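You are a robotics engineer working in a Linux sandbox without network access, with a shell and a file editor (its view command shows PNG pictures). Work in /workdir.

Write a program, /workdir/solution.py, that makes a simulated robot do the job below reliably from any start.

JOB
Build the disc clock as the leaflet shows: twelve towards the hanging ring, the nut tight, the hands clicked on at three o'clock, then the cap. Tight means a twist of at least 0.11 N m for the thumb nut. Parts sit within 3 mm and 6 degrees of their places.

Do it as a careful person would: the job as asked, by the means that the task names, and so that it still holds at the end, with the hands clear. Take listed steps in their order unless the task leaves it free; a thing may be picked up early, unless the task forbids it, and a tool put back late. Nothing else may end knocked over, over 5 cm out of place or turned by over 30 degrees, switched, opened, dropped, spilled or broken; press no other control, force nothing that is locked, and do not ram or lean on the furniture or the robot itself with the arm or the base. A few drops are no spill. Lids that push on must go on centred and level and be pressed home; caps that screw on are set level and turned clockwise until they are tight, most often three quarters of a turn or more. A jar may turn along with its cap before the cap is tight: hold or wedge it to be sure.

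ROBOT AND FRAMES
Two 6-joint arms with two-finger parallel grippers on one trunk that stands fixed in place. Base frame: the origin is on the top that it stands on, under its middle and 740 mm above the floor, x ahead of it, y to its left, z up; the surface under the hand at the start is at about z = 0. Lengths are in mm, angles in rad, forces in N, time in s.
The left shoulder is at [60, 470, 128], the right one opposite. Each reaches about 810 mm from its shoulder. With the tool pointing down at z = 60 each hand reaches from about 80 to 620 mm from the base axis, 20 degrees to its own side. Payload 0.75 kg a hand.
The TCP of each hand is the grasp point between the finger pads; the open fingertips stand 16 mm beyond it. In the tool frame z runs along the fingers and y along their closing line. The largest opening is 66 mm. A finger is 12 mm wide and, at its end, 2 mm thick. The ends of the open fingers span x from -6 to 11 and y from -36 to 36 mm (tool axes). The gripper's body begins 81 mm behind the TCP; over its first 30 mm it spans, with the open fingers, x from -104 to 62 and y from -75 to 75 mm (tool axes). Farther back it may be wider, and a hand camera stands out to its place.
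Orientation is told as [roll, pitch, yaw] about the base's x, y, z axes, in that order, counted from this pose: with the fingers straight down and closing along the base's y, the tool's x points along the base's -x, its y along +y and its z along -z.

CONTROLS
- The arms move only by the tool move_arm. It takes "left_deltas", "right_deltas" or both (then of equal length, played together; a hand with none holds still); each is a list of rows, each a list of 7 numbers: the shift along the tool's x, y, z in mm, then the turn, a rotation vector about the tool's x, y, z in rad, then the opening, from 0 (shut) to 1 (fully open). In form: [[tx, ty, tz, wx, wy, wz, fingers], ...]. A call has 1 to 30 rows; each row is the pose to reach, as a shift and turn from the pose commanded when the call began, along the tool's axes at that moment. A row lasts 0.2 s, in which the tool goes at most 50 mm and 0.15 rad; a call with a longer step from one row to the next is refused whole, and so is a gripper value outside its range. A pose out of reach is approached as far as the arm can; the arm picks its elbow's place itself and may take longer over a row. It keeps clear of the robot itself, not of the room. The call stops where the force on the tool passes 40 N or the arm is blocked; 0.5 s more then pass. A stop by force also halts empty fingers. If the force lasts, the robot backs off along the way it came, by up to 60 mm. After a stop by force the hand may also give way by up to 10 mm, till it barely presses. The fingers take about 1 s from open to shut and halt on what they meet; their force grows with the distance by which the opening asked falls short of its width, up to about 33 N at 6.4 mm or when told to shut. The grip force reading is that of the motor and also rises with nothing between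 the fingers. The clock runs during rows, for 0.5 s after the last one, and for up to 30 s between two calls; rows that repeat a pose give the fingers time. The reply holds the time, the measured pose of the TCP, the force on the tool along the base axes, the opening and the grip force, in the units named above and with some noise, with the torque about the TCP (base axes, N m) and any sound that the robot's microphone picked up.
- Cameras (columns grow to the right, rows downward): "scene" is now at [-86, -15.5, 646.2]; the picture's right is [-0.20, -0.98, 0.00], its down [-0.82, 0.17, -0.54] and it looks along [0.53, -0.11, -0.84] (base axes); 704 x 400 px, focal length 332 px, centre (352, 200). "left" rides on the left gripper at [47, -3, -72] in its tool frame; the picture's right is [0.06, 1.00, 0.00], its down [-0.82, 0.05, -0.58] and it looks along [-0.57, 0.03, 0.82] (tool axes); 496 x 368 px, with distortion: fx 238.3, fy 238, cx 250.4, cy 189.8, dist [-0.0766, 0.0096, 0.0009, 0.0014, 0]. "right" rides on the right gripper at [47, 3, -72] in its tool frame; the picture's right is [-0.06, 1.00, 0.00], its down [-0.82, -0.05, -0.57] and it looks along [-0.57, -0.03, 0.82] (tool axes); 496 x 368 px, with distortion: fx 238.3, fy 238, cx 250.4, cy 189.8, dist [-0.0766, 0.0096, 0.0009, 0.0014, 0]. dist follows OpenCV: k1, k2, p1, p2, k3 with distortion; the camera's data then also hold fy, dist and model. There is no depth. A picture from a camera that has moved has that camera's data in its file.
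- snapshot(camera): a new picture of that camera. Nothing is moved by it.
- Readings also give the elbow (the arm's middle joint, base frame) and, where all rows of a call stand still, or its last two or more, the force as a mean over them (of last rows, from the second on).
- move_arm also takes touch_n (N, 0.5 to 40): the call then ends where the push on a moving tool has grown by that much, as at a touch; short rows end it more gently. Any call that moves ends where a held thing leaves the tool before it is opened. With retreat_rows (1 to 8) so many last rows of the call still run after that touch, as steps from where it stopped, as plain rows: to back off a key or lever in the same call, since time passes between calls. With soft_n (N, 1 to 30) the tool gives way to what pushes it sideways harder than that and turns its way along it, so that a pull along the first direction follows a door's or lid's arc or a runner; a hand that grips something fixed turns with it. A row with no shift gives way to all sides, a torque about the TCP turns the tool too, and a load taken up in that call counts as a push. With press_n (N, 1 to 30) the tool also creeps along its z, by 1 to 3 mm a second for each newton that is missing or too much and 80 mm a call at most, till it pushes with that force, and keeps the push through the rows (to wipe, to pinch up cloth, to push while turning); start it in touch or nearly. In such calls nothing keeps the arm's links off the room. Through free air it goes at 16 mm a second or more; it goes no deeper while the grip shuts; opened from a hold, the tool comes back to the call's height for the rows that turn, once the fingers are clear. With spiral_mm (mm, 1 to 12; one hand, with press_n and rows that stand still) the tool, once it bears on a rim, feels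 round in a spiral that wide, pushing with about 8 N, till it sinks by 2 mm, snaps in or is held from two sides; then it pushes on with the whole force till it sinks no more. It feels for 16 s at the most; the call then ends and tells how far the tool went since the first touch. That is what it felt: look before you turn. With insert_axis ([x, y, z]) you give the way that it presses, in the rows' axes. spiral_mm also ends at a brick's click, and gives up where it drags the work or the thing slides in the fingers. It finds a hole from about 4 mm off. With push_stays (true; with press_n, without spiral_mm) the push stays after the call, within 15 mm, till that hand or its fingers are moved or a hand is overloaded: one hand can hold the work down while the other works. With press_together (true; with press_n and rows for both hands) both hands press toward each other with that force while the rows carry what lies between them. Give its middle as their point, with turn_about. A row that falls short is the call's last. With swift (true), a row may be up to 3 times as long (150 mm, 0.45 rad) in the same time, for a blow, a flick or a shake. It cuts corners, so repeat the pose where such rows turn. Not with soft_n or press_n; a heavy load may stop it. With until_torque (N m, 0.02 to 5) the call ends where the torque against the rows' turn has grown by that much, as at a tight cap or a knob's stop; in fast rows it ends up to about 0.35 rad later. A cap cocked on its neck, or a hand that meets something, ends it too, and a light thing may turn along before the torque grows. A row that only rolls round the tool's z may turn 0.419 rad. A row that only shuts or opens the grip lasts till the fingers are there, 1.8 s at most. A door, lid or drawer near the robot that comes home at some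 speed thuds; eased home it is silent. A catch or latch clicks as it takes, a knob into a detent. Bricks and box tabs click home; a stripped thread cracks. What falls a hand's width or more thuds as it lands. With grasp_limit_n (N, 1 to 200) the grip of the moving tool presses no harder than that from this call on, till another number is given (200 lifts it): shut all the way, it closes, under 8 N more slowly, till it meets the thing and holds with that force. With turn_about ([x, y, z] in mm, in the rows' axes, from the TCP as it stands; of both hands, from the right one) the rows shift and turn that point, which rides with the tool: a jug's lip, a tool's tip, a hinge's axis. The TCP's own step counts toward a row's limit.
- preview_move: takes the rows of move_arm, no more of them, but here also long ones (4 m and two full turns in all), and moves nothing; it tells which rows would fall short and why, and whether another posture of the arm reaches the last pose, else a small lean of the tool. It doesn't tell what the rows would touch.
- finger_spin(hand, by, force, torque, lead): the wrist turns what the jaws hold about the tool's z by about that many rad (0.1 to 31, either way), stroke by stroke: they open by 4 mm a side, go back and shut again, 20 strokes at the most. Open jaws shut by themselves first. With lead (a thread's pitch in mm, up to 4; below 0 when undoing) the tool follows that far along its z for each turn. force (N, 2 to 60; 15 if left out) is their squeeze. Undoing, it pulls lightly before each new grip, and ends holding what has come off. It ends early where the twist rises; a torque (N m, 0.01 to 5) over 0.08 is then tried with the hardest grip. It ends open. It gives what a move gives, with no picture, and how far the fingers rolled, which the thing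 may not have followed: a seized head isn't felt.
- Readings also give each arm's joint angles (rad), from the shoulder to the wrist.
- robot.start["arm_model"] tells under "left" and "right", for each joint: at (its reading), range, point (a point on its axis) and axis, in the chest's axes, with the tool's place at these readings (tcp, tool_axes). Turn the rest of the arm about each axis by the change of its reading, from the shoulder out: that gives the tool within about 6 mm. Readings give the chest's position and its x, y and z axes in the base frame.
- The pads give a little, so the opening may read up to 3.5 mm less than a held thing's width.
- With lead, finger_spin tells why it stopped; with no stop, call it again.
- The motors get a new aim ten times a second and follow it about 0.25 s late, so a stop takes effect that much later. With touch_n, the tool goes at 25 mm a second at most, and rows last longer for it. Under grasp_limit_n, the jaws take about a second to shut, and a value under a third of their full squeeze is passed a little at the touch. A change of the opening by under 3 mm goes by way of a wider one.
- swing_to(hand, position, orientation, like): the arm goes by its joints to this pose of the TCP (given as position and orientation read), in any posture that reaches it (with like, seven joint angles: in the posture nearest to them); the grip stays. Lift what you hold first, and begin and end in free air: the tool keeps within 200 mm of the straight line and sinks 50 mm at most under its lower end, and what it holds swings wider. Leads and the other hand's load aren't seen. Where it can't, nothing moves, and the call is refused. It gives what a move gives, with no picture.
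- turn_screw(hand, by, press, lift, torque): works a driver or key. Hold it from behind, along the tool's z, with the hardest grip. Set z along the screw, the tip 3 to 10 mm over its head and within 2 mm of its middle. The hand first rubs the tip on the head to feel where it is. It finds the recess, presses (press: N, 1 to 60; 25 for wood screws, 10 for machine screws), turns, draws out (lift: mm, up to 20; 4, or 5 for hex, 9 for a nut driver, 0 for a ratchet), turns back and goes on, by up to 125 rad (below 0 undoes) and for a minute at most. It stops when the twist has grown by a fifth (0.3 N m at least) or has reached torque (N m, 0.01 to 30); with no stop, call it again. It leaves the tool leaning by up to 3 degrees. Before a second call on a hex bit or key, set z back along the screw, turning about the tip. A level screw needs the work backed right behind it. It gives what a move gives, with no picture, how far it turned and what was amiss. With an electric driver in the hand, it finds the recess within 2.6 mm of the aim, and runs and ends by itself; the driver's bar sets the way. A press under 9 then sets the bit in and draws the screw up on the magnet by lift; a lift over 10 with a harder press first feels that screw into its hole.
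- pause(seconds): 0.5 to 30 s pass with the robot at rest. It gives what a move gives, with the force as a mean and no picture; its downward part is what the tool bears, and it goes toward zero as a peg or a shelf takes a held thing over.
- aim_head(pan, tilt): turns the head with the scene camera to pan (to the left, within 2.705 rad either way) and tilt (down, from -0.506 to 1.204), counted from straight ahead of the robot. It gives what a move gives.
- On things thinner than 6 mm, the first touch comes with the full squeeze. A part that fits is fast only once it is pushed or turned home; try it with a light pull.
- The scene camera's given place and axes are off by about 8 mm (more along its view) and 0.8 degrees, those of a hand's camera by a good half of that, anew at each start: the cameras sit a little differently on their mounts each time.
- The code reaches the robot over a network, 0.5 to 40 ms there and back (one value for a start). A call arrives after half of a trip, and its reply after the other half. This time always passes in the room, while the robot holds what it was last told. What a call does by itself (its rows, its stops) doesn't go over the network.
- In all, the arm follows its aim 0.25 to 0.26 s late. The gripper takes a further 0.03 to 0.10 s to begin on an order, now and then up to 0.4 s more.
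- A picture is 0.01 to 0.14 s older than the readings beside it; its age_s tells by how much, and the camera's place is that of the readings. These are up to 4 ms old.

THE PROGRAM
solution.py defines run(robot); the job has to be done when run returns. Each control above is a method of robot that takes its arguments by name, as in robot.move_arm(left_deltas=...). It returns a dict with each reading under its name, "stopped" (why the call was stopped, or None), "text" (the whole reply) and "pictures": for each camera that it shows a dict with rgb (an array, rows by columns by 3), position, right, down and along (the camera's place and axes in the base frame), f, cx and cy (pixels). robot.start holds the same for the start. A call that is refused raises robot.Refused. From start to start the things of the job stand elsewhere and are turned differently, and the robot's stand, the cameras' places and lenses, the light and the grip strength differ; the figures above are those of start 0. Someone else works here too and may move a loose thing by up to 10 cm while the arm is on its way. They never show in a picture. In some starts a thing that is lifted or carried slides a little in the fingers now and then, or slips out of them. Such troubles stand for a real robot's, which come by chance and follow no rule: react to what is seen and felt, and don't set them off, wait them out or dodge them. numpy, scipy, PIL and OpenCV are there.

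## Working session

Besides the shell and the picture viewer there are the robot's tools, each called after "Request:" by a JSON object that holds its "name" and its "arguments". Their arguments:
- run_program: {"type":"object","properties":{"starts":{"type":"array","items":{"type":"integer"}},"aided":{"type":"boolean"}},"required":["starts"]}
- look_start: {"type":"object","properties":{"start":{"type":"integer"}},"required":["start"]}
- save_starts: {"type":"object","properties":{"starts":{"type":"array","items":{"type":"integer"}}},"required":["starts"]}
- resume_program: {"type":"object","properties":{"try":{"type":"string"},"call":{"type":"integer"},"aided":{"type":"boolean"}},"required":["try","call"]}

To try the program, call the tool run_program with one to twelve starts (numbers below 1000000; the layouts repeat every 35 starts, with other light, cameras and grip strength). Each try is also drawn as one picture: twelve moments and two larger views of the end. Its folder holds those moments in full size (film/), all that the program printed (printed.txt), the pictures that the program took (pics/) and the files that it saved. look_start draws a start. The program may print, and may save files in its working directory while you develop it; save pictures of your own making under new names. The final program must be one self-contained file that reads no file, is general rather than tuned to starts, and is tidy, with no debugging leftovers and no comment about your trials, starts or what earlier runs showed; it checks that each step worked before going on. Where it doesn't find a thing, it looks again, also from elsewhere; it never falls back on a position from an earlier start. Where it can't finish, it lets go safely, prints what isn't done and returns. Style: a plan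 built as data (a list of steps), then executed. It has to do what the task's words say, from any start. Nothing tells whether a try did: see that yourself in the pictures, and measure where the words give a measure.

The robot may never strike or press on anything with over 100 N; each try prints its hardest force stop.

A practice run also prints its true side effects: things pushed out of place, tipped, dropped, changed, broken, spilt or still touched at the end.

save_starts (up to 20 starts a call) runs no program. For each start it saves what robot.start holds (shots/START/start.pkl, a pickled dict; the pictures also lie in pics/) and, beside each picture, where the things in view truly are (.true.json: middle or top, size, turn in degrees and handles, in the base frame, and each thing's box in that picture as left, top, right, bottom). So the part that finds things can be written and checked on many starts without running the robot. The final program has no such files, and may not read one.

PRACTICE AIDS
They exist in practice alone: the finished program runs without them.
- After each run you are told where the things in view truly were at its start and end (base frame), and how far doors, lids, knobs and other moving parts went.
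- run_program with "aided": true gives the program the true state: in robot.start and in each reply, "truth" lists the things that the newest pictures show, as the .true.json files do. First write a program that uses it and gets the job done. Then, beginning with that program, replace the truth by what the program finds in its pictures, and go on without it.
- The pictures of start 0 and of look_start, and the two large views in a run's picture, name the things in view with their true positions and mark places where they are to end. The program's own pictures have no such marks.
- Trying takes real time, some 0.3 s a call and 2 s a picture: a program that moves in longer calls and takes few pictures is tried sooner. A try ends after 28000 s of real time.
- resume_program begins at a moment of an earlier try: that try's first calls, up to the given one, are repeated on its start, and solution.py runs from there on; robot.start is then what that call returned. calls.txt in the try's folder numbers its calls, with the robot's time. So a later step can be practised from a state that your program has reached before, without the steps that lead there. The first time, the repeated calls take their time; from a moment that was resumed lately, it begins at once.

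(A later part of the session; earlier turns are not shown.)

```bash
cd /workdir && cat src/c_survey.py src/d_arm.py
```

```text
# ---------------------------------------------------------------- calibration

JOINTS = [0, 1, 3, 4, 5, 6]          # the readings list seven joints, of which the third is fixed
PLAQUE_HALF, PLAQUE_TOP = 74.7, 20.0
BOARD_HALF, BOARD_TOP = 104.8, 9.0
LANDMARKS = {
    "plaque": (square(PLAQUE_HALF, 22.0, 4.0), PLAQUE_TOP, purpleness, 0.12),
    "board": (square(BOARD_HALF, 5.0, 5.0), BOARD_TOP, warmth, 0.14),
}


def read_tool(reply, side):
    orientation = Rotation.from_euler("xyz", reply[side + "_orientation"]).as_matrix()
    return frame(reply[side + "_position"], orientation @ FINGERS_DOWN)


class Chain:
    """An arm's kinematics, as its motors see them."""

    def __init__(self, start, side):
        model = start["arm_model"][side]
        chest = frame(start["chest position"], np.array(start["chest axes"]).T)
        self.zero = np.array(model["at"])[JOINTS]
        self.limits = np.array(model["range"])[JOINTS]
        self.points = placed(chest, np.array(model["point"])[JOINTS])
        self.axes = unit(np.array(model["axis"])[JOINTS] @ chest[:3, :3].T)
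        self.tool = chest @ frame(model["tcp"], Rotation.from_matrix(np.array(model["tool_axes"]).T).as_matrix())
        self.shoulder = self.points[1]

    def links(self, joints):
        """How each link has moved since the model's posture."""
        moved, result = np.eye(4), []
        for axis, point, angle in zip(self.axes, self.points, joints - self.zero):
            rotation = turn(axis * angle)
            moved = moved @ frame(point - rotation @ point, rotation)
            result.append(moved)
        return np.array(result)

    def forward(self, joints):
        return self.links(joints)[-1] @ self.tool

    def jacobian(self, joints):
        """The tool's frame, and how it shifts and turns with each joint."""
        links = self.links(joints)
        tool = links[-1] @ self.tool
        axes = np.einsum("nij,nj->ni", links[:, :3, :3], self.axes)
        points = np.einsum("nij,nj->ni", links[:, :3, :3], self.points) + links[:, :3, 3]
        return tool, np.r_[np.cross(axes, tool[:3, 3] - points).T, axes.T]

    def solve(self, goal, joints):
        """The posture near joints that comes closest to goal."""
        weights = np.repeat([1.0, 300.0], 3)
        for _ in range(40):
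            tool, slopes = self.jacobian(joints)
            error, slopes = difference(tool, goal) * weights, slopes * weights[:, None]
            if length(error) < 0.005:
                break
            step = np.linalg.solve(slopes.T @ slopes + (1 + 10 * length(error)) * np.eye(6), slopes.T @ error)
            joints = joints + step * min(1.0, 0.4 / max(np.abs(step).max(), 1e-9))
            joints[2] = max(joints[2], 0.2)
        return joints


class Survey:
    """A Kalman filter over all that links the readings to the room.

    For each arm it holds six joint offsets, two sags and the hand camera's shift and turn on its
    mount; for the head camera its shift and turn; for plaque and board their x, y and heading.
    """

    ARM_DOUBT = np.r_[np.array([0.7, 1, 1, 2, 2, 2.5, 0.7, 0.7]) * DEG, [4.0] * 3, [0.4 * DEG] * 3]
    BLOCKS = {"left": ARM_DOUBT, "right": ARM_DOUBT, "scene": np.repeat([7.0, 0.8 * DEG], 3),
              "plaque": np.ones(3), "board": np.ones(3)}

    def __init__(self, start):
        ends = np.cumsum([len(doubt) for doubt in self.BLOCKS.values()])
        self.index = {name: np.arange(end - len(doubt), end) for (name, doubt), end in zip(self.BLOCKS.items(), ends)}
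        self.x = np.zeros(ends[-1])
        self.covariance = np.diag(np.concatenate(list(self.BLOCKS.values())) ** 2)
        self.chains = {side: Chain(start, side) for side in ("left", "right")}
        self.given_mounts = {side: inverse(read_tool(start, side)) @ Picture(side, start["pictures"][side]).read
                             for side in self.chains}
        self.last_joints = {side: chain.zero for side, chain in self.chains.items()}
        self.known, self.mounted = set(), set()     # the landmarks that are found, the cameras that are measured

    def offsets(self, side, joints, x=None):
        """How far the links stand from what the motors read."""
        own = (self.x if x is None else x)[self.index[side]]
        levers = self.chains[side].jacobian(joints)[1][2, 1:3] / [400, 300]
        return own[:6] + np.r_[0, own[6:8] * levers, 0, 0, 0]

    def tool(self, side, joints, x=None):
        return self.chains[side].forward(joints + self.offsets(side, joints, x))

    def joints_for(self, side, goal, near):
        true = self.chains[side].solve(goal, near + self.offsets(side, near))
        return true - self.offsets(side, true - self.offsets(side, true))

    def mount(self, side, x=None):
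        return nudged(self.given_mounts[side], (self.x if x is None else x)[self.index[side]][8:])

    def place(self, name, x=None):
        own = (self.x if x is None else x)[self.index[name]]
        return level_frame([own[0], own[1], 0], own[2])

    def camera(self, picture, x=None):
        if picture.name == "scene":
            return nudged(picture.read, (self.x if x is None else x)[self.index["scene"]])
        return self.tool(picture.name, picture.joints, x) @ self.mount(picture.name, x)

    def loosen(self, name, doubt):
        index = self.index[name][:len(doubt)]
        self.covariance[index, index] += np.square(doubt)

    def reset(self, name, place, shift_doubt, turn_doubt):
        """Takes a landmark to be about at place, whatever was known of it."""
        index = self.index[name]
        self.x[index] = place[0, 3], place[1, 3], heading(place)
        self.covariance[index], self.covariance[:, index] = 0, 0
        self.loosen(name, [shift_doubt, shift_doubt, turn_doubt])
        self.known.add(name)

    def fit(self, picture, index, views, outline, reaches):
        """Fits the states at index to the picture, without taking the result over."""
        def whole(part):
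            x = self.x.copy()
            x[index] = part
            return x
        return Fit(picture, lambda part: views(whole(part)), outline, self.x[index],
                   self.covariance[np.ix_(index, index)], reaches)

    def accept(self, index, fit):
        before = self.covariance[np.ix_(index, index)]
        gain = np.linalg.solve(before, self.covariance[index]).T
        self.x = self.x + gain @ (fit.x - self.x[index])
        self.covariance = self.covariance + gain @ (fit.covariance - before) @ gain.T
        self.covariance = (self.covariance + self.covariance.T) / 2

    def register(self, picture, joints=None):
        """Gives the picture its frames as far as they are known."""
        if joints is not None:
            side = picture.name
            picture.joints = self.chains[side].solve(picture.read @ inverse(self.given_mounts[side]), joints)
            picture.tool = self.tool(side, picture.joints)
            picture.hide_fingers(self.mount(side))
        picture.camera = self.camera(picture)

    def measure_fingers(self, picture):
        """Finds where the camera sits from the fingertips in its picture."""
        side = picture.name
        edges = []
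        for sign in (-1, 1):
            front = np.array([FINGER_FRONT, sign * picture.width / 2, FINGER_END])
            back = np.array([FINGER_BACK, sign * picture.width / 2, FINGER_END])
            for origin, end, normal, spots in (
                    (front, back, [0, -sign, 0], np.linspace(0.2, 0.8, 10)),
                    (front, front + [1.82, sign * 4.49, -10], [1, 0, 0], np.linspace(0.4, 1.4, 10)),
                    (back, back + [-3.1, sign * 0.53, -10], [0, -sign, 0], np.linspace(0.2, 1.2, 10))):
                edges.append(Edge(origin + spots[:, None] * (end - origin), [normal] * 10, darkness, 0.25,
                                  tangents=[unit(end - origin)] * 10))
        index = self.index[side][8:]
        fit = self.fit(picture, index, lambda x: {"fingers": inverse(self.mount(side, x))},
                       lambda name, view: edges, (30, 16, 8, 4, 2, 2))
        if fit.share("fingers") > 0.75:
            self.accept(index, fit)
            self.mounted.add(side)

    def sight_landmarks(self, picture):
        """Corrects everything by the landmarks in the picture. Returns those that were not in place."""
        if picture.name != "scene":
            travelled = length((picture.joints - self.last_joints[picture.name])[:5])
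            self.last_joints[picture.name] = picture.joints
            self.loosen(picture.name, np.full(6, (0.02 + 0.1 * min(travelled, 1.0) ** 0.5) * DEG))

        def outline(name, view):
            shape, top, quality, contrast = LANDMARKS[name]
            return [Wall(shape, 0 if picture.name == "scene" else None, top, quality, contrast, 0.8).edge(view)]

        names, doubted, missing = sorted(self.known), [], []
        while names:
            index = np.concatenate([self.index[name] for name in [picture.name] + names])

            def views(x):
                room = inverse(self.camera(picture, x))
                return {name: room @ self.place(name, x) for name in names}
            fit = self.fit(picture, index, views, outline, self.reaches(picture, index, views))
            worst = min(names, key=lambda name: fit.share(name) if fit.hits[name] >= 10 else 0)
            if fit.share(worst) > 0.45 and fit.hits[worst] >= 10:
                self.accept(index, fit)
                break
            if fit.expected[worst] >= 40 and worst not in doubted:
                doubted.append(worst)
                self.loosen(worst, [6, 6, 4 * DEG])
            else:
                names.remove(worst)
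                missing += [worst] * (worst in doubted)
        picture.landmarks = {name: fit.hits[name] for name in names}
        picture.camera = self.camera(picture)
        if picture.name != "scene":
            picture.tool = self.tool(picture.name, picture.joints)
        return missing

    def reaches(self, picture, index, views):
        """Search widths in pixels, from what the present doubt calls for down to the finest."""
        root = np.linalg.cholesky(self.covariance[np.ix_(index, index)])
        corners = np.array([[a, b, 10.0] for a in (-70, 70) for b in (-70, 70)])

        def spots(x):
            return np.concatenate([placed(view, corners) for view in views(x).values()])
        middle, spread = spots(self.x), 0
        for column in root.T:
            x = self.x.copy()
            x[index] += column
            spread = spread + ((spots(x) - middle) ** 2).sum(1)
        widest = 3 * np.median(np.sqrt(spread) / np.linalg.norm(middle, axis=1)) * picture.focal[0]
        return [reach for reach in (40, 24, 14) if reach < 1.7 * widest] + [8, 4, 2, 2]


# ---------------------------------------------------------------- arms

FULL_OPENING, FULL_SQUEEZE = 66.0, 200
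PLAY = np.array([0.3, 0.7, 0.45, 0.15, 0.15, 0.25]) * DEG   # how far a joint trails its aim by friction
STIFFNESS = np.array([43, 265, 227, 10, 37, 10.4]) * 1e3    # N mm per rad
DETOUR = np.array([1.0, -1.5, -1.5, 1.5, 1.5, 0.0]) * DEG   # where a repeatable approach starts from
SHOULDER, WRIST = np.eye(6)[[1, 5]]


class Link:
    """The robot's controls. It counts the snaps of fits that are made and the pops of those that come undone."""

    def __init__(self, robot):
        self.robot, self.start = robot, robot.start
        self.snaps = self.pops = 0

    def call(self, control, **arguments):
        try:
            reply = getattr(self.robot, control)(**arguments)
        except self.robot.Refused as refusal:
            raise Trouble(f"{control} was refused ({refusal})") from refusal
        heard = str(reply.get("heard"))
        self.snaps += heard.count("snap")
        self.pops += heard.count("pop")
        return reply

    def snapshot(self, camera):
        return self.call("snapshot", camera=camera)["pictures"][camera]


class Arm:
    """Moves one arm to frames in the room, allowing for its sag and its friction.

    joints is the posture that the motors read; aim is the posture that they are taken to be told,
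    and lead is the share of it that makes up for friction.
    load is the part that the hand carries, if any, and held is that part's frame in the tool's.
    """

    def __init__(self, link, survey, side):
        self.link, self.survey, self.side = link, survey, side
        self.chain = survey.chains[side]
        self.opening, self.load, self.held = FULL_OPENING, None, None
        self.read(link.start)
        self.aim, self.lead = self.at_ease(), np.zeros(6)

    def read(self, reply):
        side = self.side
        self.joints = self.chain.solve(read_tool(reply, side), np.array(reply[side + "_joint angles"])[JOINTS])
        self.width = reply[side + "_gripper_width"]
        self.push_back = reply.get(side + "_mean force", reply[side + "_ft_force"])[2]

    @property
    def tool(self):
        return self.survey.tool(self.side, self.joints)

    def levers(self, joints):
        """How the TCP shifts with each joint."""
        return self.chain.jacobian(joints)[1][:3]

    def sag(self, joints):
        return np.r_[0, self.levers(joints)[2, 1:3] * [1.15 / 500, 0.2 / 300], 0, 0, 0] * DEG

    def at_ease(self):
        """The aim at which the arm rests where it is."""
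        return self.joints + self.sag(self.joints)

    def posture(self, goal):
        """The readings at which the tool is at goal, or None if it is out of reach."""
        away = goal[:3, 3] - self.chain.shoulder
        waist = np.arctan2(away[1], away[0])
        sense = np.sign(self.chain.axes[0, 2])
        near = np.array([sense * waist, 0, 1.6, 0, 1.6, sense * wrapped(waist - tool_yaw(goal))])
        joints = self.survey.joints_for(self.side, goal, near)
        joints[5] = wrapped(joints[5])
        inside = np.all((joints > self.chain.limits[:, 0] + 0.05) & (joints < self.chain.limits[:, 1] - 0.05))
        return joints if inside and length((self.survey.tool(self.side, joints) - goal)[:3, 3]) < 0.5 else None

    def reach(self, goal, above=0.0):
        """The posture for goal, lifted by the shoulder alone, which follows short steps best."""
        joints = self.posture(goal)
        if joints is None:
            raise Trouble(f"the {self.side} hand cannot reach {goal[:3, 3].round()}")
        return joints + SHOULDER * above / self.levers(joints)[2, 1]

    def frame_at(self, position, roll):
        """The tool pointing down at position, with the wrist at about this roll."""
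        away = np.subtract(position, self.chain.shoulder)
        return tool_frame(position, np.arctan2(away[1], away[0]) - roll * np.sign(self.chain.axes[0, 2]))

    def play(self, rows, aim, **options):
        """One call of move_arm, which should end at aim. Returns why it stopped, or None."""
        rows = [[*map(float, row), self.opening / FULL_OPENING] for row in rows]
        reply = self.link.call("move_arm", **{self.side + "_deltas": rows}, **options)
        self.read(reply)
        stopped = reply["stopped"] or next((value for key, value in reply.items() if "out of reach" in key), None)
        self.aim, self.lead = (self.at_ease(), np.zeros(6)) if stopped else (aim, self.lead)
        return stopped

    def send(self, aims, **options):
        origin = inverse(self.chain.forward(self.aim))
        steps = [origin @ self.chain.forward(aim) for aim in aims]
        return self.play([[*step[:3, 3], *turn_vector(step[:3, :3])] for step in steps], aims[-1], **options)

    def follow(self, postures, hold=2, trust=0.6):
        """Leads the joints through postures. trust is how far the outcome corrects the believed aim."""
        before, aims = self.joints, [self.aim]
        moved = np.abs(np.array(postures) - before).max(0) > 0.5 * DEG
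        for joints in postures:
            self.lead = np.clip(self.lead + 3 * (joints - before), -PLAY, PLAY)
            last, aim = aims[-1], joints + self.sag(joints) + self.lead
            step = difference(self.chain.forward(last), self.chain.forward(aim))
            count = int(max(length(step[:3]) / 45, length(step[3:]) / 0.14)) + 1
            aims += [last + (aim - last) * (k + 1) / count for k in range(count)]
            before = joints
        aims = aims[1:] + aims[-1:] * hold
        for first in range(0, len(aims), 30):
            stopped = self.send(aims[first:first + 30])
            if stopped:
                raise Trouble(f"the {self.side} arm was stopped ({stopped})")
        self.aim = self.aim + trust * moved * (self.joints - postures[-1])

    def line(self, goal, step, joints):
        """Postures that take the tool straight from joints to goal, by about step mm a row."""
        start, change = self.survey.tool(self.side, joints)[:3, 3], self.reach(goal) - joints
        turning = max(abs(change[0] - change[5]) + length(change[3:5]) / 2, abs(change[0]))
        count = int(max(length(goal[:3, 3] - start) / step, turning / 0.11)) + 1
        postures = []
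        for share in np.arange(1, count + 1) / count:
            near = joints + share * change
            between = frame(start + share * (goal[:3, 3] - start), self.survey.tool(self.side, near)[:3, :3])
            postures.append(self.survey.joints_for(self.side, between, near))
        return postures

    def go(self, goal, step):
        """A short, straight move, which may touch something."""
        self.follow(self.line(goal, step, self.joints), trust=0)

    def land(self, end, point, tolerance, tries):
        """Comes to a posture from the same side again and again, till point on the tool is on its spot.

        Then all joints but the shoulder are eased, so that they stay where they are.
        """
        spot = placed(self.survey.tool(self.side, end), point)
        for attempt in range(tries):
            self.follow([end + DETOUR * share for share in (0.6, 1, 1, 0.75, 0.5, 0.25, 0)], 2, 1 / (attempt + 1.5))
            if apart(placed(self.tool, point), spot) < tolerance:
                break
        self.lead = self.lead * SHOULDER
        self.glide(np.where(SHOULDER, self.aim, self.at_ease()))

    def glide(self, aim, rows=1):
        return self.send([self.aim + (aim - self.aim) * min(1, (k + 1) / rows) for k in range(rows + 2)])

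    def creep(self, change, rows=1):
        """Asks for this change of posture, whatever the joints have done so far."""
        before, self.lead = self.lead, np.clip(self.lead + 1.5 * change, -PLAY, PLAY)
        return self.glide(self.aim + change + self.lead - before, rows)

    def come_down(self, goal, height):
        """Lands this high over goal and then comes down to it, without overshooting."""
        hover = self.reach(goal @ frame((0, 0, -height)))
        self.land(hover, FINGER_END * UP, 1.0, 3)
        self.creep(self.reach(goal, above=3.0) - hover, int(height / 4))
        for _ in range(4):
            rest = (self.tool - goal)[2, 3]
            if rest < 0.8 or self.push_back > 5:
                break
            self.creep(self.reach(goal) - self.reach(goal, above=min(rest, 3.0)))
        self.push(0)

    def push(self, force):
        """Sets the aims so that the tool, where it stands, presses down with this force. 0 lets the arm rest."""
        give = -force * self.levers(self.joints)[2] / STIFFNESS
        self.lead = np.clip(give, -PLAY, PLAY)
        return self.glide(self.at_ease() + give + self.lead, 3)

    def wiggle(self, error, size):
        """Scans with forearm and wrist round where the tool would be without error, till it sinks. The push stays."""
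        levers = self.levers(self.joints)[:2, 3:5]
        middle = self.joints[3:5] - np.linalg.solve(levers, error[:2])
        swing = size * np.array([2, 1]) / np.linalg.norm(levers, axis=0) + 0.3 * DEG
        aims, self.lead[3:5] = np.tile(self.aim, (30, 1)), 0
        aims[:, 3:5] = middle + swing * np.sin(np.outer(np.minimum(np.arange(1, 31) / 28, 1), [2, 9]) * np.pi)
        height, snaps = self.tool[2, 3], self.link.snaps
        for stretch in np.split(aims, 5):
            self.send(list(stretch))
            if self.tool[2, 3] < height - 1.5 or self.link.snaps > snaps:
                self.glide(np.r_[self.aim[:3], self.joints[3:5], self.aim[5]])
                return

    def roll(self, angle, step=0.4, **options):
        """Turns the wrist alone, clockwise as seen from above. Returns why it stopped, or None."""
        count = int(abs(angle) / step) + 1
        rows = [[0, 0, 0, 0, 0, angle * min(1, (k + 1) / count)] for k in range(count + 2)]
        return self.play(rows, self.aim - WRIST * angle * np.sign(self.chain.axes[5, 2]), **options)

    def grip(self, opening, squeeze=FULL_SQUEEZE):
        self.opening = float(min(opening, FULL_OPENING))
        self.send([self.aim] * 3, grasp_limit_n=squeeze)

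    def look(self):
        picture = Picture(self.side, self.link.snapshot(self.side), self.width)
        self.survey.register(picture, self.joints)
        return picture
```

```bash
cd /workdir && cat src/e_parts.py src/f_room.py
```

```text
# ---------------------------------------------------------------- the parts

PAD_MIDDLE = 3.0                     # where along the tool's x a part is held
SPINDLE_TIP = 73.0
DIAL_RADIUS, DIAL_FACE = 60.0, 38.2
STUDS = [50 * bearing(k * np.pi / 2) for k in range(4)]     # the red one, at twelve, comes first
HOUR_BLADE = [7.5, 25, 36], [2.4, 5, 0]
MINUTE_BLADE = [7.5, 38, 55], [2.3, 3.6, 0]


@dataclass(eq=False)
class Part:
    """A part of the clock. Its frame lies in its underside, on its hole, with x along its blade or to twelve."""

    name: str
    shape: Shape
    probe: Probe
    grips: list                      # frames of the tool in the part's frame
    width: float                     # between the fingers
    radius: float
    height: float
    seat: float                      # the height of its underside in the finished clock
    period: float = 0.0              # the turn after which it is the same again; 0 if it is round
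    direction: float = 0.0           # of its x axis, counted from the ring
    entry: float = SPINDLE_TIP       # the height at which it first meets the work
    droop: float = 0.0               # by which it may tip onto its blade when it lies on something flat
    rest: float = 0.0                # the height of the stand on which it may lie
    clicks: bool = False             # whether it snaps into its place
    straddle: float = 0.0            # the opening at which the fingertips can press on its top
    step: float = 2.5                # by which it is lowered
    slack: float = 4.0               # how far above its seat it may seem to be once it is put on
    hand: str = "right"

    @property
    def extent(self):
        return self.probe.extent - 5


def hole(radius, height):
    return Wall(circle(radius, int(8 + 4 * radius)), height, height)


def grip(tips, degrees, spot=(0, 0, 0), along=PAD_MIDDLE):
    """The tool over spot, with its fingertips at height tips."""
    return tool_frame(spot + UP * (tips + FINGER_END), degrees * DEG) @ frame((-along, 0, 0))


def pitched(tool, angle):
    """The tool, leant about the line between its fingertips."""
    tips = frame((PAD_MIDDLE, 0, FINGER_END))
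    return tool @ tips @ frame((0, 0, 0), turn((0, angle, 0))) @ inverse(tips)


def all_round(tips, along=PAD_MIDDLE):
    return [grip(tips, degrees, along=along) for degrees in range(0, 360, 15)]


def clock_hand(name, outline, bore, quality, contrast, seat, direction):
    return Part(
        name, Shape(Wall(circle(7.45, 28, gap=0.5), 0.3, 8), Wall(blade(*outline, 1.5), 7.3, 8), hole(bore, 8)),
        Probe([Cue(circle(7.5, 6, gap=0.8), 7, (2.5, 5), quality, contrast),
               Cue(blade(*outline, 6), 8, (2.5, 5), quality, contrast)], 2.0, 2 * np.pi),
        [grip(2.5, degrees) for degrees in (0, 180, -20, 20, 160, 200)], width=15, radius=7.5, height=8,
        seat=seat, period=2 * np.pi, direction=direction, droop=7.3 / (outline[0][-1] - 7.5), rest=17,
        clicks=True, straddle=9)


MOVEMENT = Part(
    "movement", Shape(Wall(square(27.75, 3, 3), None, 15), Post(4.0, 22, 38), Post(2.75, 41, 48), Post(1.6, 51, 59),
                      Wall(circle(4, 16), 17, None), Wall(circle(2.75, 14), 39, None), Wall(circle(1.6, 10), 48, 60)),
    Probe([Cue(square(28, 3, 11), 8, (7, 9), darkness, 0.6)], 4.0, np.pi / 2),
    [grip(10.5, degrees) for degrees in range(0, 360, 90)], width=56, radius=34, height=16,
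    seat=12, period=np.pi / 2, entry=PLAQUE_TOP, clicks=True, straddle=34, slack=5)
SPACER = Part(
    "spacer", Shape(Wall(circle(16, 48), 0.8, 8.1), hole(4.45, 9)),
    Probe([Cue(circle(16, 16), 4, (5, 6), darkness, 0.45)], 2.5),
    all_round(2.0), width=32, radius=16, height=8, seat=29, straddle=20)
DIAL = Part(
    "dial", Shape(Wall(circle(DIAL_RADIUS, 100), 0, 1.2), *[Wall(circle(5.3, 16, stud[:2]), 1.2, 10.5) for stud in STUDS]),
    Probe([Cue(circle(DIAL_RADIUS, 24), 0, (4, 7), darkness, 0.5),
           Cue(circle(5.3, 8, STUDS[0][:2]), 8, (3, 5), redness, 0.3)], 2.5, 2 * np.pi),
    [grip(3.2, 90 * k + side, stud) for k, stud in enumerate(STUDS) for side in (-90, 90)],
    width=10.6, radius=DIAL_RADIUS, height=11, seat=37, period=2 * np.pi, direction=2.5 * DEG, rest=29.5, straddle=50, hand="left")
WASHER = Part(
    "washer", Shape(Wall(circle(12.4, 40), 0.2, 2, yellowness, 0.12), Wall(circle(4.4, 24), 2, 0.3, blueness, 0.12)),
    Probe([Cue(circle(12.5, 12), 2, (3.5, 4.5), yellowness, 0.3)], 2.0),
    all_round(-2.0), width=25, radius=12.5, height=2, seat=DIAL_FACE, rest=17, step=1.6)
NUT = Part(
    "nut", Shape(Wall(circle(11.75, 40), 9.3, 9.3), hole(4.25, 9.3)),
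    Probe([Cue(circle(12, 12), 8, (3.5, 5), coolness, 0.25), Cue(circle(4, 8), 9, (3.5, 4.5), darkness, 0.4)], 1.5),
    all_round(2.0, along=1.0), width=23.5, radius=12, height=9.3, seat=40.2, slack=13)
HOUR_HAND = clock_hand("hour hand", HOUR_BLADE, 2.9, paleness, 0.4, seat=51, direction=-np.pi / 2)
MINUTE_HAND = clock_hand("minute hand", MINUTE_BLADE, 1.9, yellowness, 0.25, seat=60, direction=0)
CAP = Part(
    "cap", Shape(Wall(circle(6.45, 56), 0.2, 9.4, red_tinge, 0.15, noise=1.5)),
    Probe([Cue(circle(6.5, 10), 7, (3, 6), redness, 0.3)], 2.0),
    all_round(3.0), width=13, radius=6.5, height=11.5, seat=69.3, clicks=True)


# ---------------------------------------------------------------- the room

TABLE = (-40, -560), (480, 420)      # the lowest and the highest x and y at which things are looked for
SIDE_LIMIT = 560.0                   # how far to the left an elbow may swing
LEAFLET_FOOT, LEAFLET_HALF, LEAFLET_TOP = 96.0, 210.0, 265.0
RING = np.array([81.0, 0.0, 0.0])
HAND_POINTS = np.array([[x, side * y, z] for side in (-1, 1) for x, y, z in (
    (3, 36, 16), (5, 58, -30), (-20, 75, -81), (20, 75, -81), (42, 42, -81), (62, 12, -81), (62, 12, -125),
    (-45, 45, -81), (-75, 15, -81), (-104, 12, -81), (-104, 30, -81), (-104, 30, -125))], float)


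def leaflet_cue():
    """The front of the tent card: its foot and the lower parts of its two sides."""
    rise = np.arange(20, 160, 30.0)
    back = LEAFLET_FOOT * (rise / LEAFLET_TOP - 1)
    points = [(-LEAFLET_FOOT, y) for y in np.linspace(-200, 200, 14)] + [
        (x, side * LEAFLET_HALF) for side in (-1, 1) for x in back]
    normals = [(-1, 0)] * 14 + [(0, side) for side in (-1, 1) for _ in back]
    return Cue((np.array(points), np.array(normals)), np.r_[np.zeros(14), rise, rise], (5, 7), brightness, 0.12)


PROBES = {
    "plaque": Probe([Cue(square(PLAQUE_HALF, 22, 18), 12, (8, 10), purpleness, 0.12)], 4.0, np.pi / 2),
    "board": Probe([Cue(square(BOARD_HALF, 5, 25), 6, (8, 8), warmth, 0.15)], 4.0, np.pi / 2),
    "leaflet": Probe([leaflet_cue()], 3.0),
    "ring": Probe([Cue([half[[0, 1, 2, -3, -2, -1]] for half in circle(10, 14, RING[:2])], 8, (0, 7), yellowness, 0.25)], 2.0),
}


class Room:
    """What is known of the table: where its fixtures are, what is built and what is in the way."""

    def __init__(self, link, survey):
        self.link, self.survey = link, survey
        self.head = self.leaflet = None
        self.built = []

    @property
    def plaque(self):
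        return self.survey.place("plaque")

    def seat(self, part):
        """The part's frame in the finished clock."""
        return self.plaque @ level_frame(UP * part.seat, part.direction)

    def glance(self, pan=0.0, tilt=1.12):
        """A picture of the head camera, with the leaflet and what is printed on it hidden."""
        if self.head != (pan, tilt):
            self.link.call("aim_head", pan=pan, tilt=tilt)
            self.survey.loosen("scene", np.repeat([3.0, 0.3 * DEG], 3))
            self.head = pan, tilt
        picture = Picture("scene", self.link.snapshot("scene"))
        self.survey.register(picture)
        if self.leaflet is None:
            (score, place), = PROBES["leaflet"].search(picture, ((250, -300), (560, 300)), 0, yaws=np.arange(-0.3, 0.31, 0.03))
            self.leaflet = place if score > 0.62 else None
        self.hide_leaflet(picture)
        return picture

    def hide_leaflet(self, picture):
        if self.leaflet is not None:
            along, up = (grid.ravel() for grid in np.meshgrid(np.linspace(-1, 1, 22), np.linspace(0, 1, 14)))
            face = np.c_[LEAFLET_FOOT * (up - 1), LEAFLET_HALF * along, LEAFLET_TOP * up]
            picture.hide_body(placed(self.leaflet, face))

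    def hide_work(self, picture):
        """Hides the dial or the movement, once it is on the plaque."""
        if self.built:
            radius, height = (DIAL_RADIUS, DIAL_FACE) if DIAL in self.built else (MOVEMENT.radius + 4, SPACER.seat)
            picture.hide_body(placed(self.plaque, at_height(circle(radius, 24)[0], height)))

    def find_landmark(self, name, picture):
        """Looks for plaque or board all over the picture. Of the ways round, the nearest to the known one is taken."""
        (score, place), = PROBES[name].search(picture, TABLE, 0)
        if score > 0.6:
            before = heading(self.survey.place(name))
            self.survey.reset(name, level_frame(place[:3, 3], before + wrapped(heading(place) - before, np.pi / 2)), 15, 4 * DEG)
        return score > 0.6

    def ring_scores(self, picture):
        return np.array([PROBES["ring"].score(picture, turned(self.plaque, k * np.pi / 2)) for k in range(4)])

    def ground(self, points):
        """The height of what lies under the points."""
        def within(name, half):
            return np.abs(placed(inverse(self.survey.place(name)), points)[..., :2]).max(-1) < half
        height = np.maximum(within("board", BOARD_HALF) * BOARD_TOP, within("plaque", PLAQUE_HALF) * PLAQUE_TOP)
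        if DIAL in self.built:
            return np.where(apart(points, self.plaque[:3, 3]) < DIAL_RADIUS, DIAL_FACE, height)
        if MOVEMENT in self.built:
            return np.where(within("plaque", MOVEMENT.width / 2), MOVEMENT.seat + MOVEMENT.height, height)
        return height

    def may_lie(self, points):
        """Where a loose part can be, as against things that look like one."""
        taken = [((0, 0, 0), 60), (placed(self.plaque, RING), 13)]
        taken += [(chain.shoulder, 105) for chain in self.survey.chains.values()]
        if self.built:
            taken.append((self.plaque[:3, 3], 14 if SPACER in self.built else 30))
        if DIAL in self.built:
            taken += [(stud, 10) for stud in placed(self.seat(DIAL), STUDS)]
        return np.all([apart(points, np.array(spot)) > radius for spot, radius in taken], axis=0)

    def resting(self, part, place):
        """The ways in which the part can lie at about this place: flat, on its stand or against the board's edge."""
        spot, yaw = place[:3, 3] * [1, 1, 0], heading(place)
        around = spot + at_height(circle(5, 8)[0], 0)
        heights = set(self.ground(around).tolist())
        ways = [level_frame(spot + height * UP, yaw) @ frame(UP * part.radius * droop, turn((0, droop, 0)))
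                for height in heights for droop in {0, part.droop}]
        if part.rest and (part is DIAL or BOARD_TOP in heights):
            ways.append(level_frame(spot + part.rest * UP, yaw))
        board = self.survey.place("board")
        own = placed(inverse(board), spot)
        beyond = own - np.clip(own, 5 - BOARD_HALF, BOARD_HALF - 5)
        if 0 < length(beyond) < part.radius + 8 and part is not DIAL:
            axis, tilt = np.cross(UP, board[:3, :3] @ unit(beyond)), 0.3
            for _ in range(4):
                tilt = np.arctan2(BOARD_TOP, max(length(beyond) - 7, 0) + part.radius * np.cos(tilt))
            ways += [nudged(level_frame(spot, yaw), np.r_[UP * part.radius * np.sin(angle), axis * angle])
                     for angle in tilt * np.array([0.7, 0.85, 1, 1.2])]
        return ways

    def clearance(self, arm, joints):
        """The gap between the arm and the tall things: the head's pole, the arms' bases, the leaflet and the wall."""
        points = placed(self.survey.tool(arm.side, joints), HAND_POINTS)
        gaps = [apart(points, np.zeros(2)) - 28, apart(points, arm.chain.shoulder) - 60]
        if self.leaflet is not None:
            x, y, z = placed(inverse(self.leaflet), points).T
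            front = unit([LEAFLET_TOP, LEAFLET_FOOT]) @ [-x - LEAFLET_FOOT, z]
            gaps.append(np.max([front, np.abs(y) - LEAFLET_HALF, z - LEAFLET_TOP], axis=0))
        elbow = placed(arm.chain.links(joints)[1], arm.chain.points[2] - [60, 0, 0])
        return min(np.min(gaps), SIDE_LIMIT - elbow[1])

    def strain(self, arm, goal, roll=0.0):
        """How awkward it is for the arm to stand at goal, if its wrist should be at about this roll."""
        joints = arm.posture(goal)
        if joints is None:
            return np.inf
        return 0.05 * max(0, 30 - self.clearance(arm, joints)) ** 2 + abs(joints[5] - roll) + 30 * max(0, abs(joints[5]) - 2.75)
```

```bash
cd /workdir && cat src/g_scout.py src/i_plan.py
```

```text
# ---------------------------------------------------------------- looking about

CARRY = 114.0                        # the height of the TCP at which hand and load pass over everything
PARK = {"left": tool_frame((280, 380, 220), 0), "right": tool_frame((280, -330, 220), 0)}
OPEN_SPACE = {"left": (230, 230, CARRY), "right": (230, -210, CARRY)}
HEAD_POSES = [(0.0, 1.12), (-0.45, 1.0), (0.45, 1.0), (0.0, 0.85)]


class Scout:
    """Takes the hands about the table and finds things on it."""

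    def __init__(self, robot):
        link = self.link = Link(robot)
        self.survey = Survey(robot.start)
        self.room = Room(link, self.survey)
        self.arms = {side: Arm(link, self.survey, side) for side in PARK}
        self.ring_votes = np.zeros(4)
        self.first_glance, self.sought = None, set()
        self.laid = {}               # where parts were laid down

    def travel(self, arm, goal):
        """Up, across and down to goal, by the first way that has room enough."""
        start, end, room = arm.tool, arm.reach(goal), self.room
        towards = unit((goal - start)[:3, 3] * [1, 1, 0])
        detour = [arm.frame_at(OPEN_SPACE[arm.side], joints[5]) for joints in (arm.joints, end)]
        wanted = min(15, room.clearance(arm, arm.joints) - 2, room.clearance(arm, end) - 2)
        best = -np.inf, None
        for slant, between in ((0, []), (0, detour), (60, []), (60, detour)):
            rise = [raised(start, min(CARRY, start[2, 3] + 16)), raised(shifted(start, slant * towards), CARRY)]
            postures = [arm.joints]
            try:
                for corner in rise * int(start[2, 3] < CARRY - 4) + between + [raised(goal, CARRY), goal]:
                    step = difference(self.survey.tool(arm.side, postures[-1]), corner)
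                    if length(step[:3]) + 50 * length(step[3:]) > 1:
                        postures += arm.line(corner, 16.0 if corner is goal else 26.0, postures[-1])
                        postures.append(postures[-1])
            except Trouble:
                continue
            gap = min(room.clearance(arm, joints) for joints in postures)
            if gap > best[0]:
                best = gap, postures
            if gap >= wanted:
                break
        if best[1] is None:
            raise Trouble(f"there is no way for the {arm.side} hand to {goal[:3, 3].round()}")
        arm.follow(best[1], hold=3)

    def park(self, arm):
        if apart(arm.tool[:3, 3], PARK[arm.side][:3, 3]) > 20 or arm.tool[2, 3] < 180:
            self.travel(arm, PARK[arm.side])

    def use(self, side):
        """The arm of this side, with the other one out of its way."""
        self.park(self.arms["left" if side == "right" else "right"])
        return self.arms[side]

    def approach(self, arm, spot, height, roll=0.0, back=0.0):
        """Goes to a comfortable place from which the hand's camera sees spot."""
        def cost(tool):
            return self.room.strain(arm, tool, roll) + abs(apart(tool[:3, 3], spot) - back) / 12

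        self.travel(arm, min((arm.frame_at(spot * [1, 1, 0] + height * UP, each) @ frame((back + more, 0, 0))
                              for each in np.arange(-2.5, 2.6, 0.25) for more in (0, 25, -25, -50)), key=cost))

    def view(self, arm, spot, height, roll=0.0, back=0.0):
        self.approach(arm, spot, height, roll, back)
        return self.look(arm)

    def look(self, arm):
        """A picture of the hand's camera, placed by the landmarks."""
        picture = arm.look()
        clear = picture.clear.copy()
        if arm.load:
            picture.hide_body(placed(picture.tool @ arm.held, at_height(circle(arm.load.radius + 2, 24)[0], 0)))
        self.room.hide_work(picture)
        if self.survey.sight_landmarks(picture):
            self.glance()
            self.survey.sight_landmarks(picture)
        picture.clear = clear
        return picture

    def glance(self, pose=HEAD_POSES[0]):
        """A picture of the head camera. Plaque and board are found anew if they are not where they were."""
        picture = self.room.glance(*pose)
        for arm in self.arms.values():
            picture.hide_body(placed(arm.tool, HAND_POINTS))
        lost = (set(LANDMARKS) - self.survey.known).union(self.survey.sight_landmarks(picture))
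        if [name for name in sorted(lost) if self.room.find_landmark(name, picture)]:
            self.survey.sight_landmarks(picture)
        return picture

    def take_bearings(self):
        for arm in self.arms.values():
            arm.opening = FULL_OPENING
            self.travel(arm, PARK[arm.side])
        for pose in HEAD_POSES:
            self.first_glance = self.glance(pose)
            if self.survey.known == set(LANDMARKS) and self.room.leaflet is not None:
                break
        if self.survey.known != set(LANDMARKS):
            raise Trouble("the plaque or the parts board is not to be seen")

    def calibrate(self, side, views):
        """Shows the landmarks to a hand's camera. Each view names one, a height and a roll of the wrist."""
        arm, sightings = self.use(side), 0
        arm.opening = FULL_OPENING
        for name, height, roll in views:
            self.approach(arm, self.survey.place(name)[:3, 3], height, roll, back=35)
            if side not in self.survey.mounted:
                self.survey.measure_fingers(Picture(side, self.link.snapshot(side), arm.width))
            picture = self.look(arm)
            sightings += name in picture.landmarks
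            if "plaque" in picture.landmarks:
                self.ring_votes = np.maximum(self.ring_votes, self.room.ring_scores(picture))
        if side not in self.survey.mounted or sightings < len(views) - 1:
            raise Trouble(f"the {side} hand's camera could not be matched with the table")

    def find_ring(self):
        """Turns the plaque's frame so that its x axis points to the hanging ring."""
        arm = self.use("right")
        for k in range(5):
            second, first = np.sort(self.ring_votes)[-2:]
            if first > max(0.5, second + 0.25):
                self.survey.x[self.survey.index["plaque"][2]] += self.ring_votes.argmax() * np.pi / 2
                return
            if k < 4:
                picture = self.view(arm, placed(turned(self.room.plaque, k * np.pi / 2), RING), CARRY, back=20)
                self.ring_votes[k] = self.room.ring_scores(picture)[k]
        raise Trouble("the hanging ring is not to be seen")

    def candidates(self, arm, part, allowed):
        """Where the part may be: where it was laid down, then what pictures from more and more places suggest."""
        def search(picture, area, height, count, least):
            found = part.probe.search(picture, area, height, allowed, count=count)
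            return [place for score, place in found if score > least]

        def on_table(picture, count, least):
            self.room.hide_leaflet(picture)
            self.room.hide_work(picture)
            return search(picture, TABLE, part.rest or BOARD_TOP / 2, count, least)

        if part in self.laid:
            yield self.laid.pop(part)
        if part.name not in self.sought:
            self.sought.add(part.name)
            self.survey.register(self.first_glance)
            yield from on_table(self.first_glance, 1, 0.5)
        self.park(arm)
        yield from on_table(self.glance(), 3, 0.42)
        board, plaque = self.survey.place("board")[:3, 3], self.room.plaque[:3, 3]
        yield from search(self.view(arm, plaque, 140, back=20), (plaque[:2] - 80, plaque[:2] + 80),
                          self.room.ground(placed(self.room.plaque, RING / 2)), 3, 0.45)
        spots = {"right": [board, board + [0, -130, 0], board + [-120, 0, 0], board + [130, -80, 0]],
                 "left": [plaque + [0, 150, 0], plaque + [120, 250, 0]]}
        for spot in spots[arm.side]:
            yield from on_table(self.view(arm, spot, 150, back=20), 3, 0.35)
        self.park(arm)
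        for pose in HEAD_POSES[1:]:
            yield from on_table(self.glance(pose), 3, 0.35)

    def find(self, arm, part):
        """Returns the part's frame and the close picture that shows it. A spot is looked at from two sides at most."""
        def looks(points):
            return sum(apart(points, spot) < 15 for spot in refuted)

        def allowed(points):
            free = self.room.may_lie(points) | (part is DIAL)
            return free & (apart(points, arm.chain.shoulder) < 590) & (looks(points) < 2)

        arm.opening, refuted = FULL_OPENING, []
        for rough in self.candidates(arm, part, allowed):
            spot = rough[:3, 3]
            picture = self.view(arm, spot, max(100, self.room.ground(spot) + 90, 60 + 1.3 * part.radius),
                                roll=2.0 * looks(spot), back=part.radius // 30 * 8)
            (score, near), = part.probe.search(picture, (spot[:2] - 30, spot[:2] + 30), spot[2], allowed)
            for start in [near] * (score > 0.35) + [rough]:
                place = self.locate(part, picture, start, 12)
                if place is not None and (part is not DIAL or part.probe.score(picture, place) > 0.62):
                    return place, picture
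            refuted.append(spot)
        raise Trouble(f"the {part.name} is not to be found")

    def locate(self, part, picture, rough, spread, seen=False):
        """The part's frame in a close picture, if it is about at rough, turned by up to spread degrees.

        Each way in which it can lie is tried; if it was seen before, also just as it is in rough.
        """
        turns = np.arange(-spread, spread + 1, 3) * DEG if part.period else [0]
        ray, fits = placed(rough, UP * part.height / 2) - picture.camera[:3, 3], []
        for way in self.room.resting(part, rough) + [rough] * seen:
            way = shifted(way, ray * [1, 1, 0] * (way - rough)[2, 3] / ray[2])
            tilt = 0.02 if lean(way) < 0.1 else 0.04
            fit = part.shape.fit(picture, picture.camera, [turned(way, angle) for angle in turns], (14, 14),
                                 [2, 2, 1, tilt, tilt, 0.05], tries=2)
            fits.append((fit.merit + 0.04 * (0 < part.rest == way[2, 3]), fit))
        fit = max(fits, key=lambda each: each[0])[1]
        colours = part.probe.score(picture, fit.frame)
        return fit.frame if fit.quality > 0.55 and colours > 0 and fit.quality + colours / 2 > 0.8 else None

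    def inspect(self, arm, part):
        """Looks at the clock from above. Returns the part's frame if it shows there, and the picture."""
        arm.opening = FULL_OPENING
        picture = self.view(arm, self.room.plaque[:3, 3], CARRY, roll=arm.joints[5], back=15)
        if "plaque" not in picture.landmarks:
            raise Trouble("the plaque does not show under the hand")
        seat = self.room.seat(part)
        guesses = [turned(seat, angle * DEG) for angle in (range(-18, 19, 3) if part.period else [0])]
        if part.radius > 30:
            fit = part.shape.fit(picture, picture.camera, guesses, (7, 7), [2, 2, 1, 0.05, 0.05, 0.05])
        else:
            guesses = [shifted(guess, lift * UP) for guess in guesses
                       for lift in np.arange(0, SPINDLE_TIP + 1 - part.seat, 1.5)]
            fit = part.shape.fit(picture, picture.camera, guesses, (2, 2), [0.7, 0.7, 1.5, 0.03, 0.03, 0.05], tries=3)
        return (fit.frame if fit.quality > 0.45 else None), picture


# ---------------------------------------------------------------- the plan

ATTEMPTS = 6
LEFT_VIEWS = [("plaque", 170, 0), ("plaque", 120, 1.5), ("plaque", 120, -1.5)]
RIGHT_VIEWS = [("board", 190, 0), ("board", 130, 1.5), ("plaque", 120, 1.2), ("plaque", 120, -1.2)]
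PLAN = [
    ("find the plaque and the parts board", Builder.take_bearings, ()),
    ("calibrate the left arm", Builder.calibrate, ("left", LEFT_VIEWS)),
    ("bring the plaque within reach", Builder.draw_plaque_near, ()),
    ("calibrate the right arm", Builder.calibrate, ("right", RIGHT_VIEWS)),
    ("find the hanging ring", Builder.find_ring, ()),
    ("press the movement into the plaque", Builder.mount, (MOVEMENT,)),
    ("put the spacer on", Builder.mount, (SPACER,)),
    ("lay the dial on, twelve towards the ring", Builder.mount, (DIAL,)),
    ("centre the dial on the spacer", Builder.seat_dial, ()),
    ("put the washer on", Builder.mount, (WASHER,)),
    ("start the nut on its thread", Builder.mount, (NUT, Builder.turn_nut)),
    ("screw the nut tight", Builder.tighten_nut, ()),
    ("see that the dial has stayed straight", Builder.keep_dial_straight, ()),
    ("click the hour hand on at three", Builder.mount, (HOUR_HAND,)),
    ("click the minute hand on at twelve", Builder.mount, (MINUTE_HAND,)),
    ("press the cap on", Builder.mount, (CAP,)),
    ("take the hands clear", Builder.clear_hands, ()),
]


def perform(builder, action, arguments):
    """Does a step, and begins it anew after trouble. Returns the last trouble if it does not work out."""
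    trouble = None
    for _ in range(ATTEMPTS):
        try:
            if trouble:
                builder.recover()
            action(builder, *arguments)
            return None
        except Trouble as error:
            trouble = error
    return trouble


def run(robot):
    builder = Builder(robot)
    for number, (_, action, arguments) in enumerate(PLAN):
        trouble = perform(builder, action, arguments)
        if trouble:
            perform(builder, Builder.recover, ())
            perform(builder, Builder.clear_hands, ())
            print(f"Gave up: {trouble}.")
            print("Not done: " + "; ".join(name for name, *_ in PLAN[number:-1]) + ".")
            return
    print("; ".join(["The clock is built"] + builder.doubts) + ".")
```

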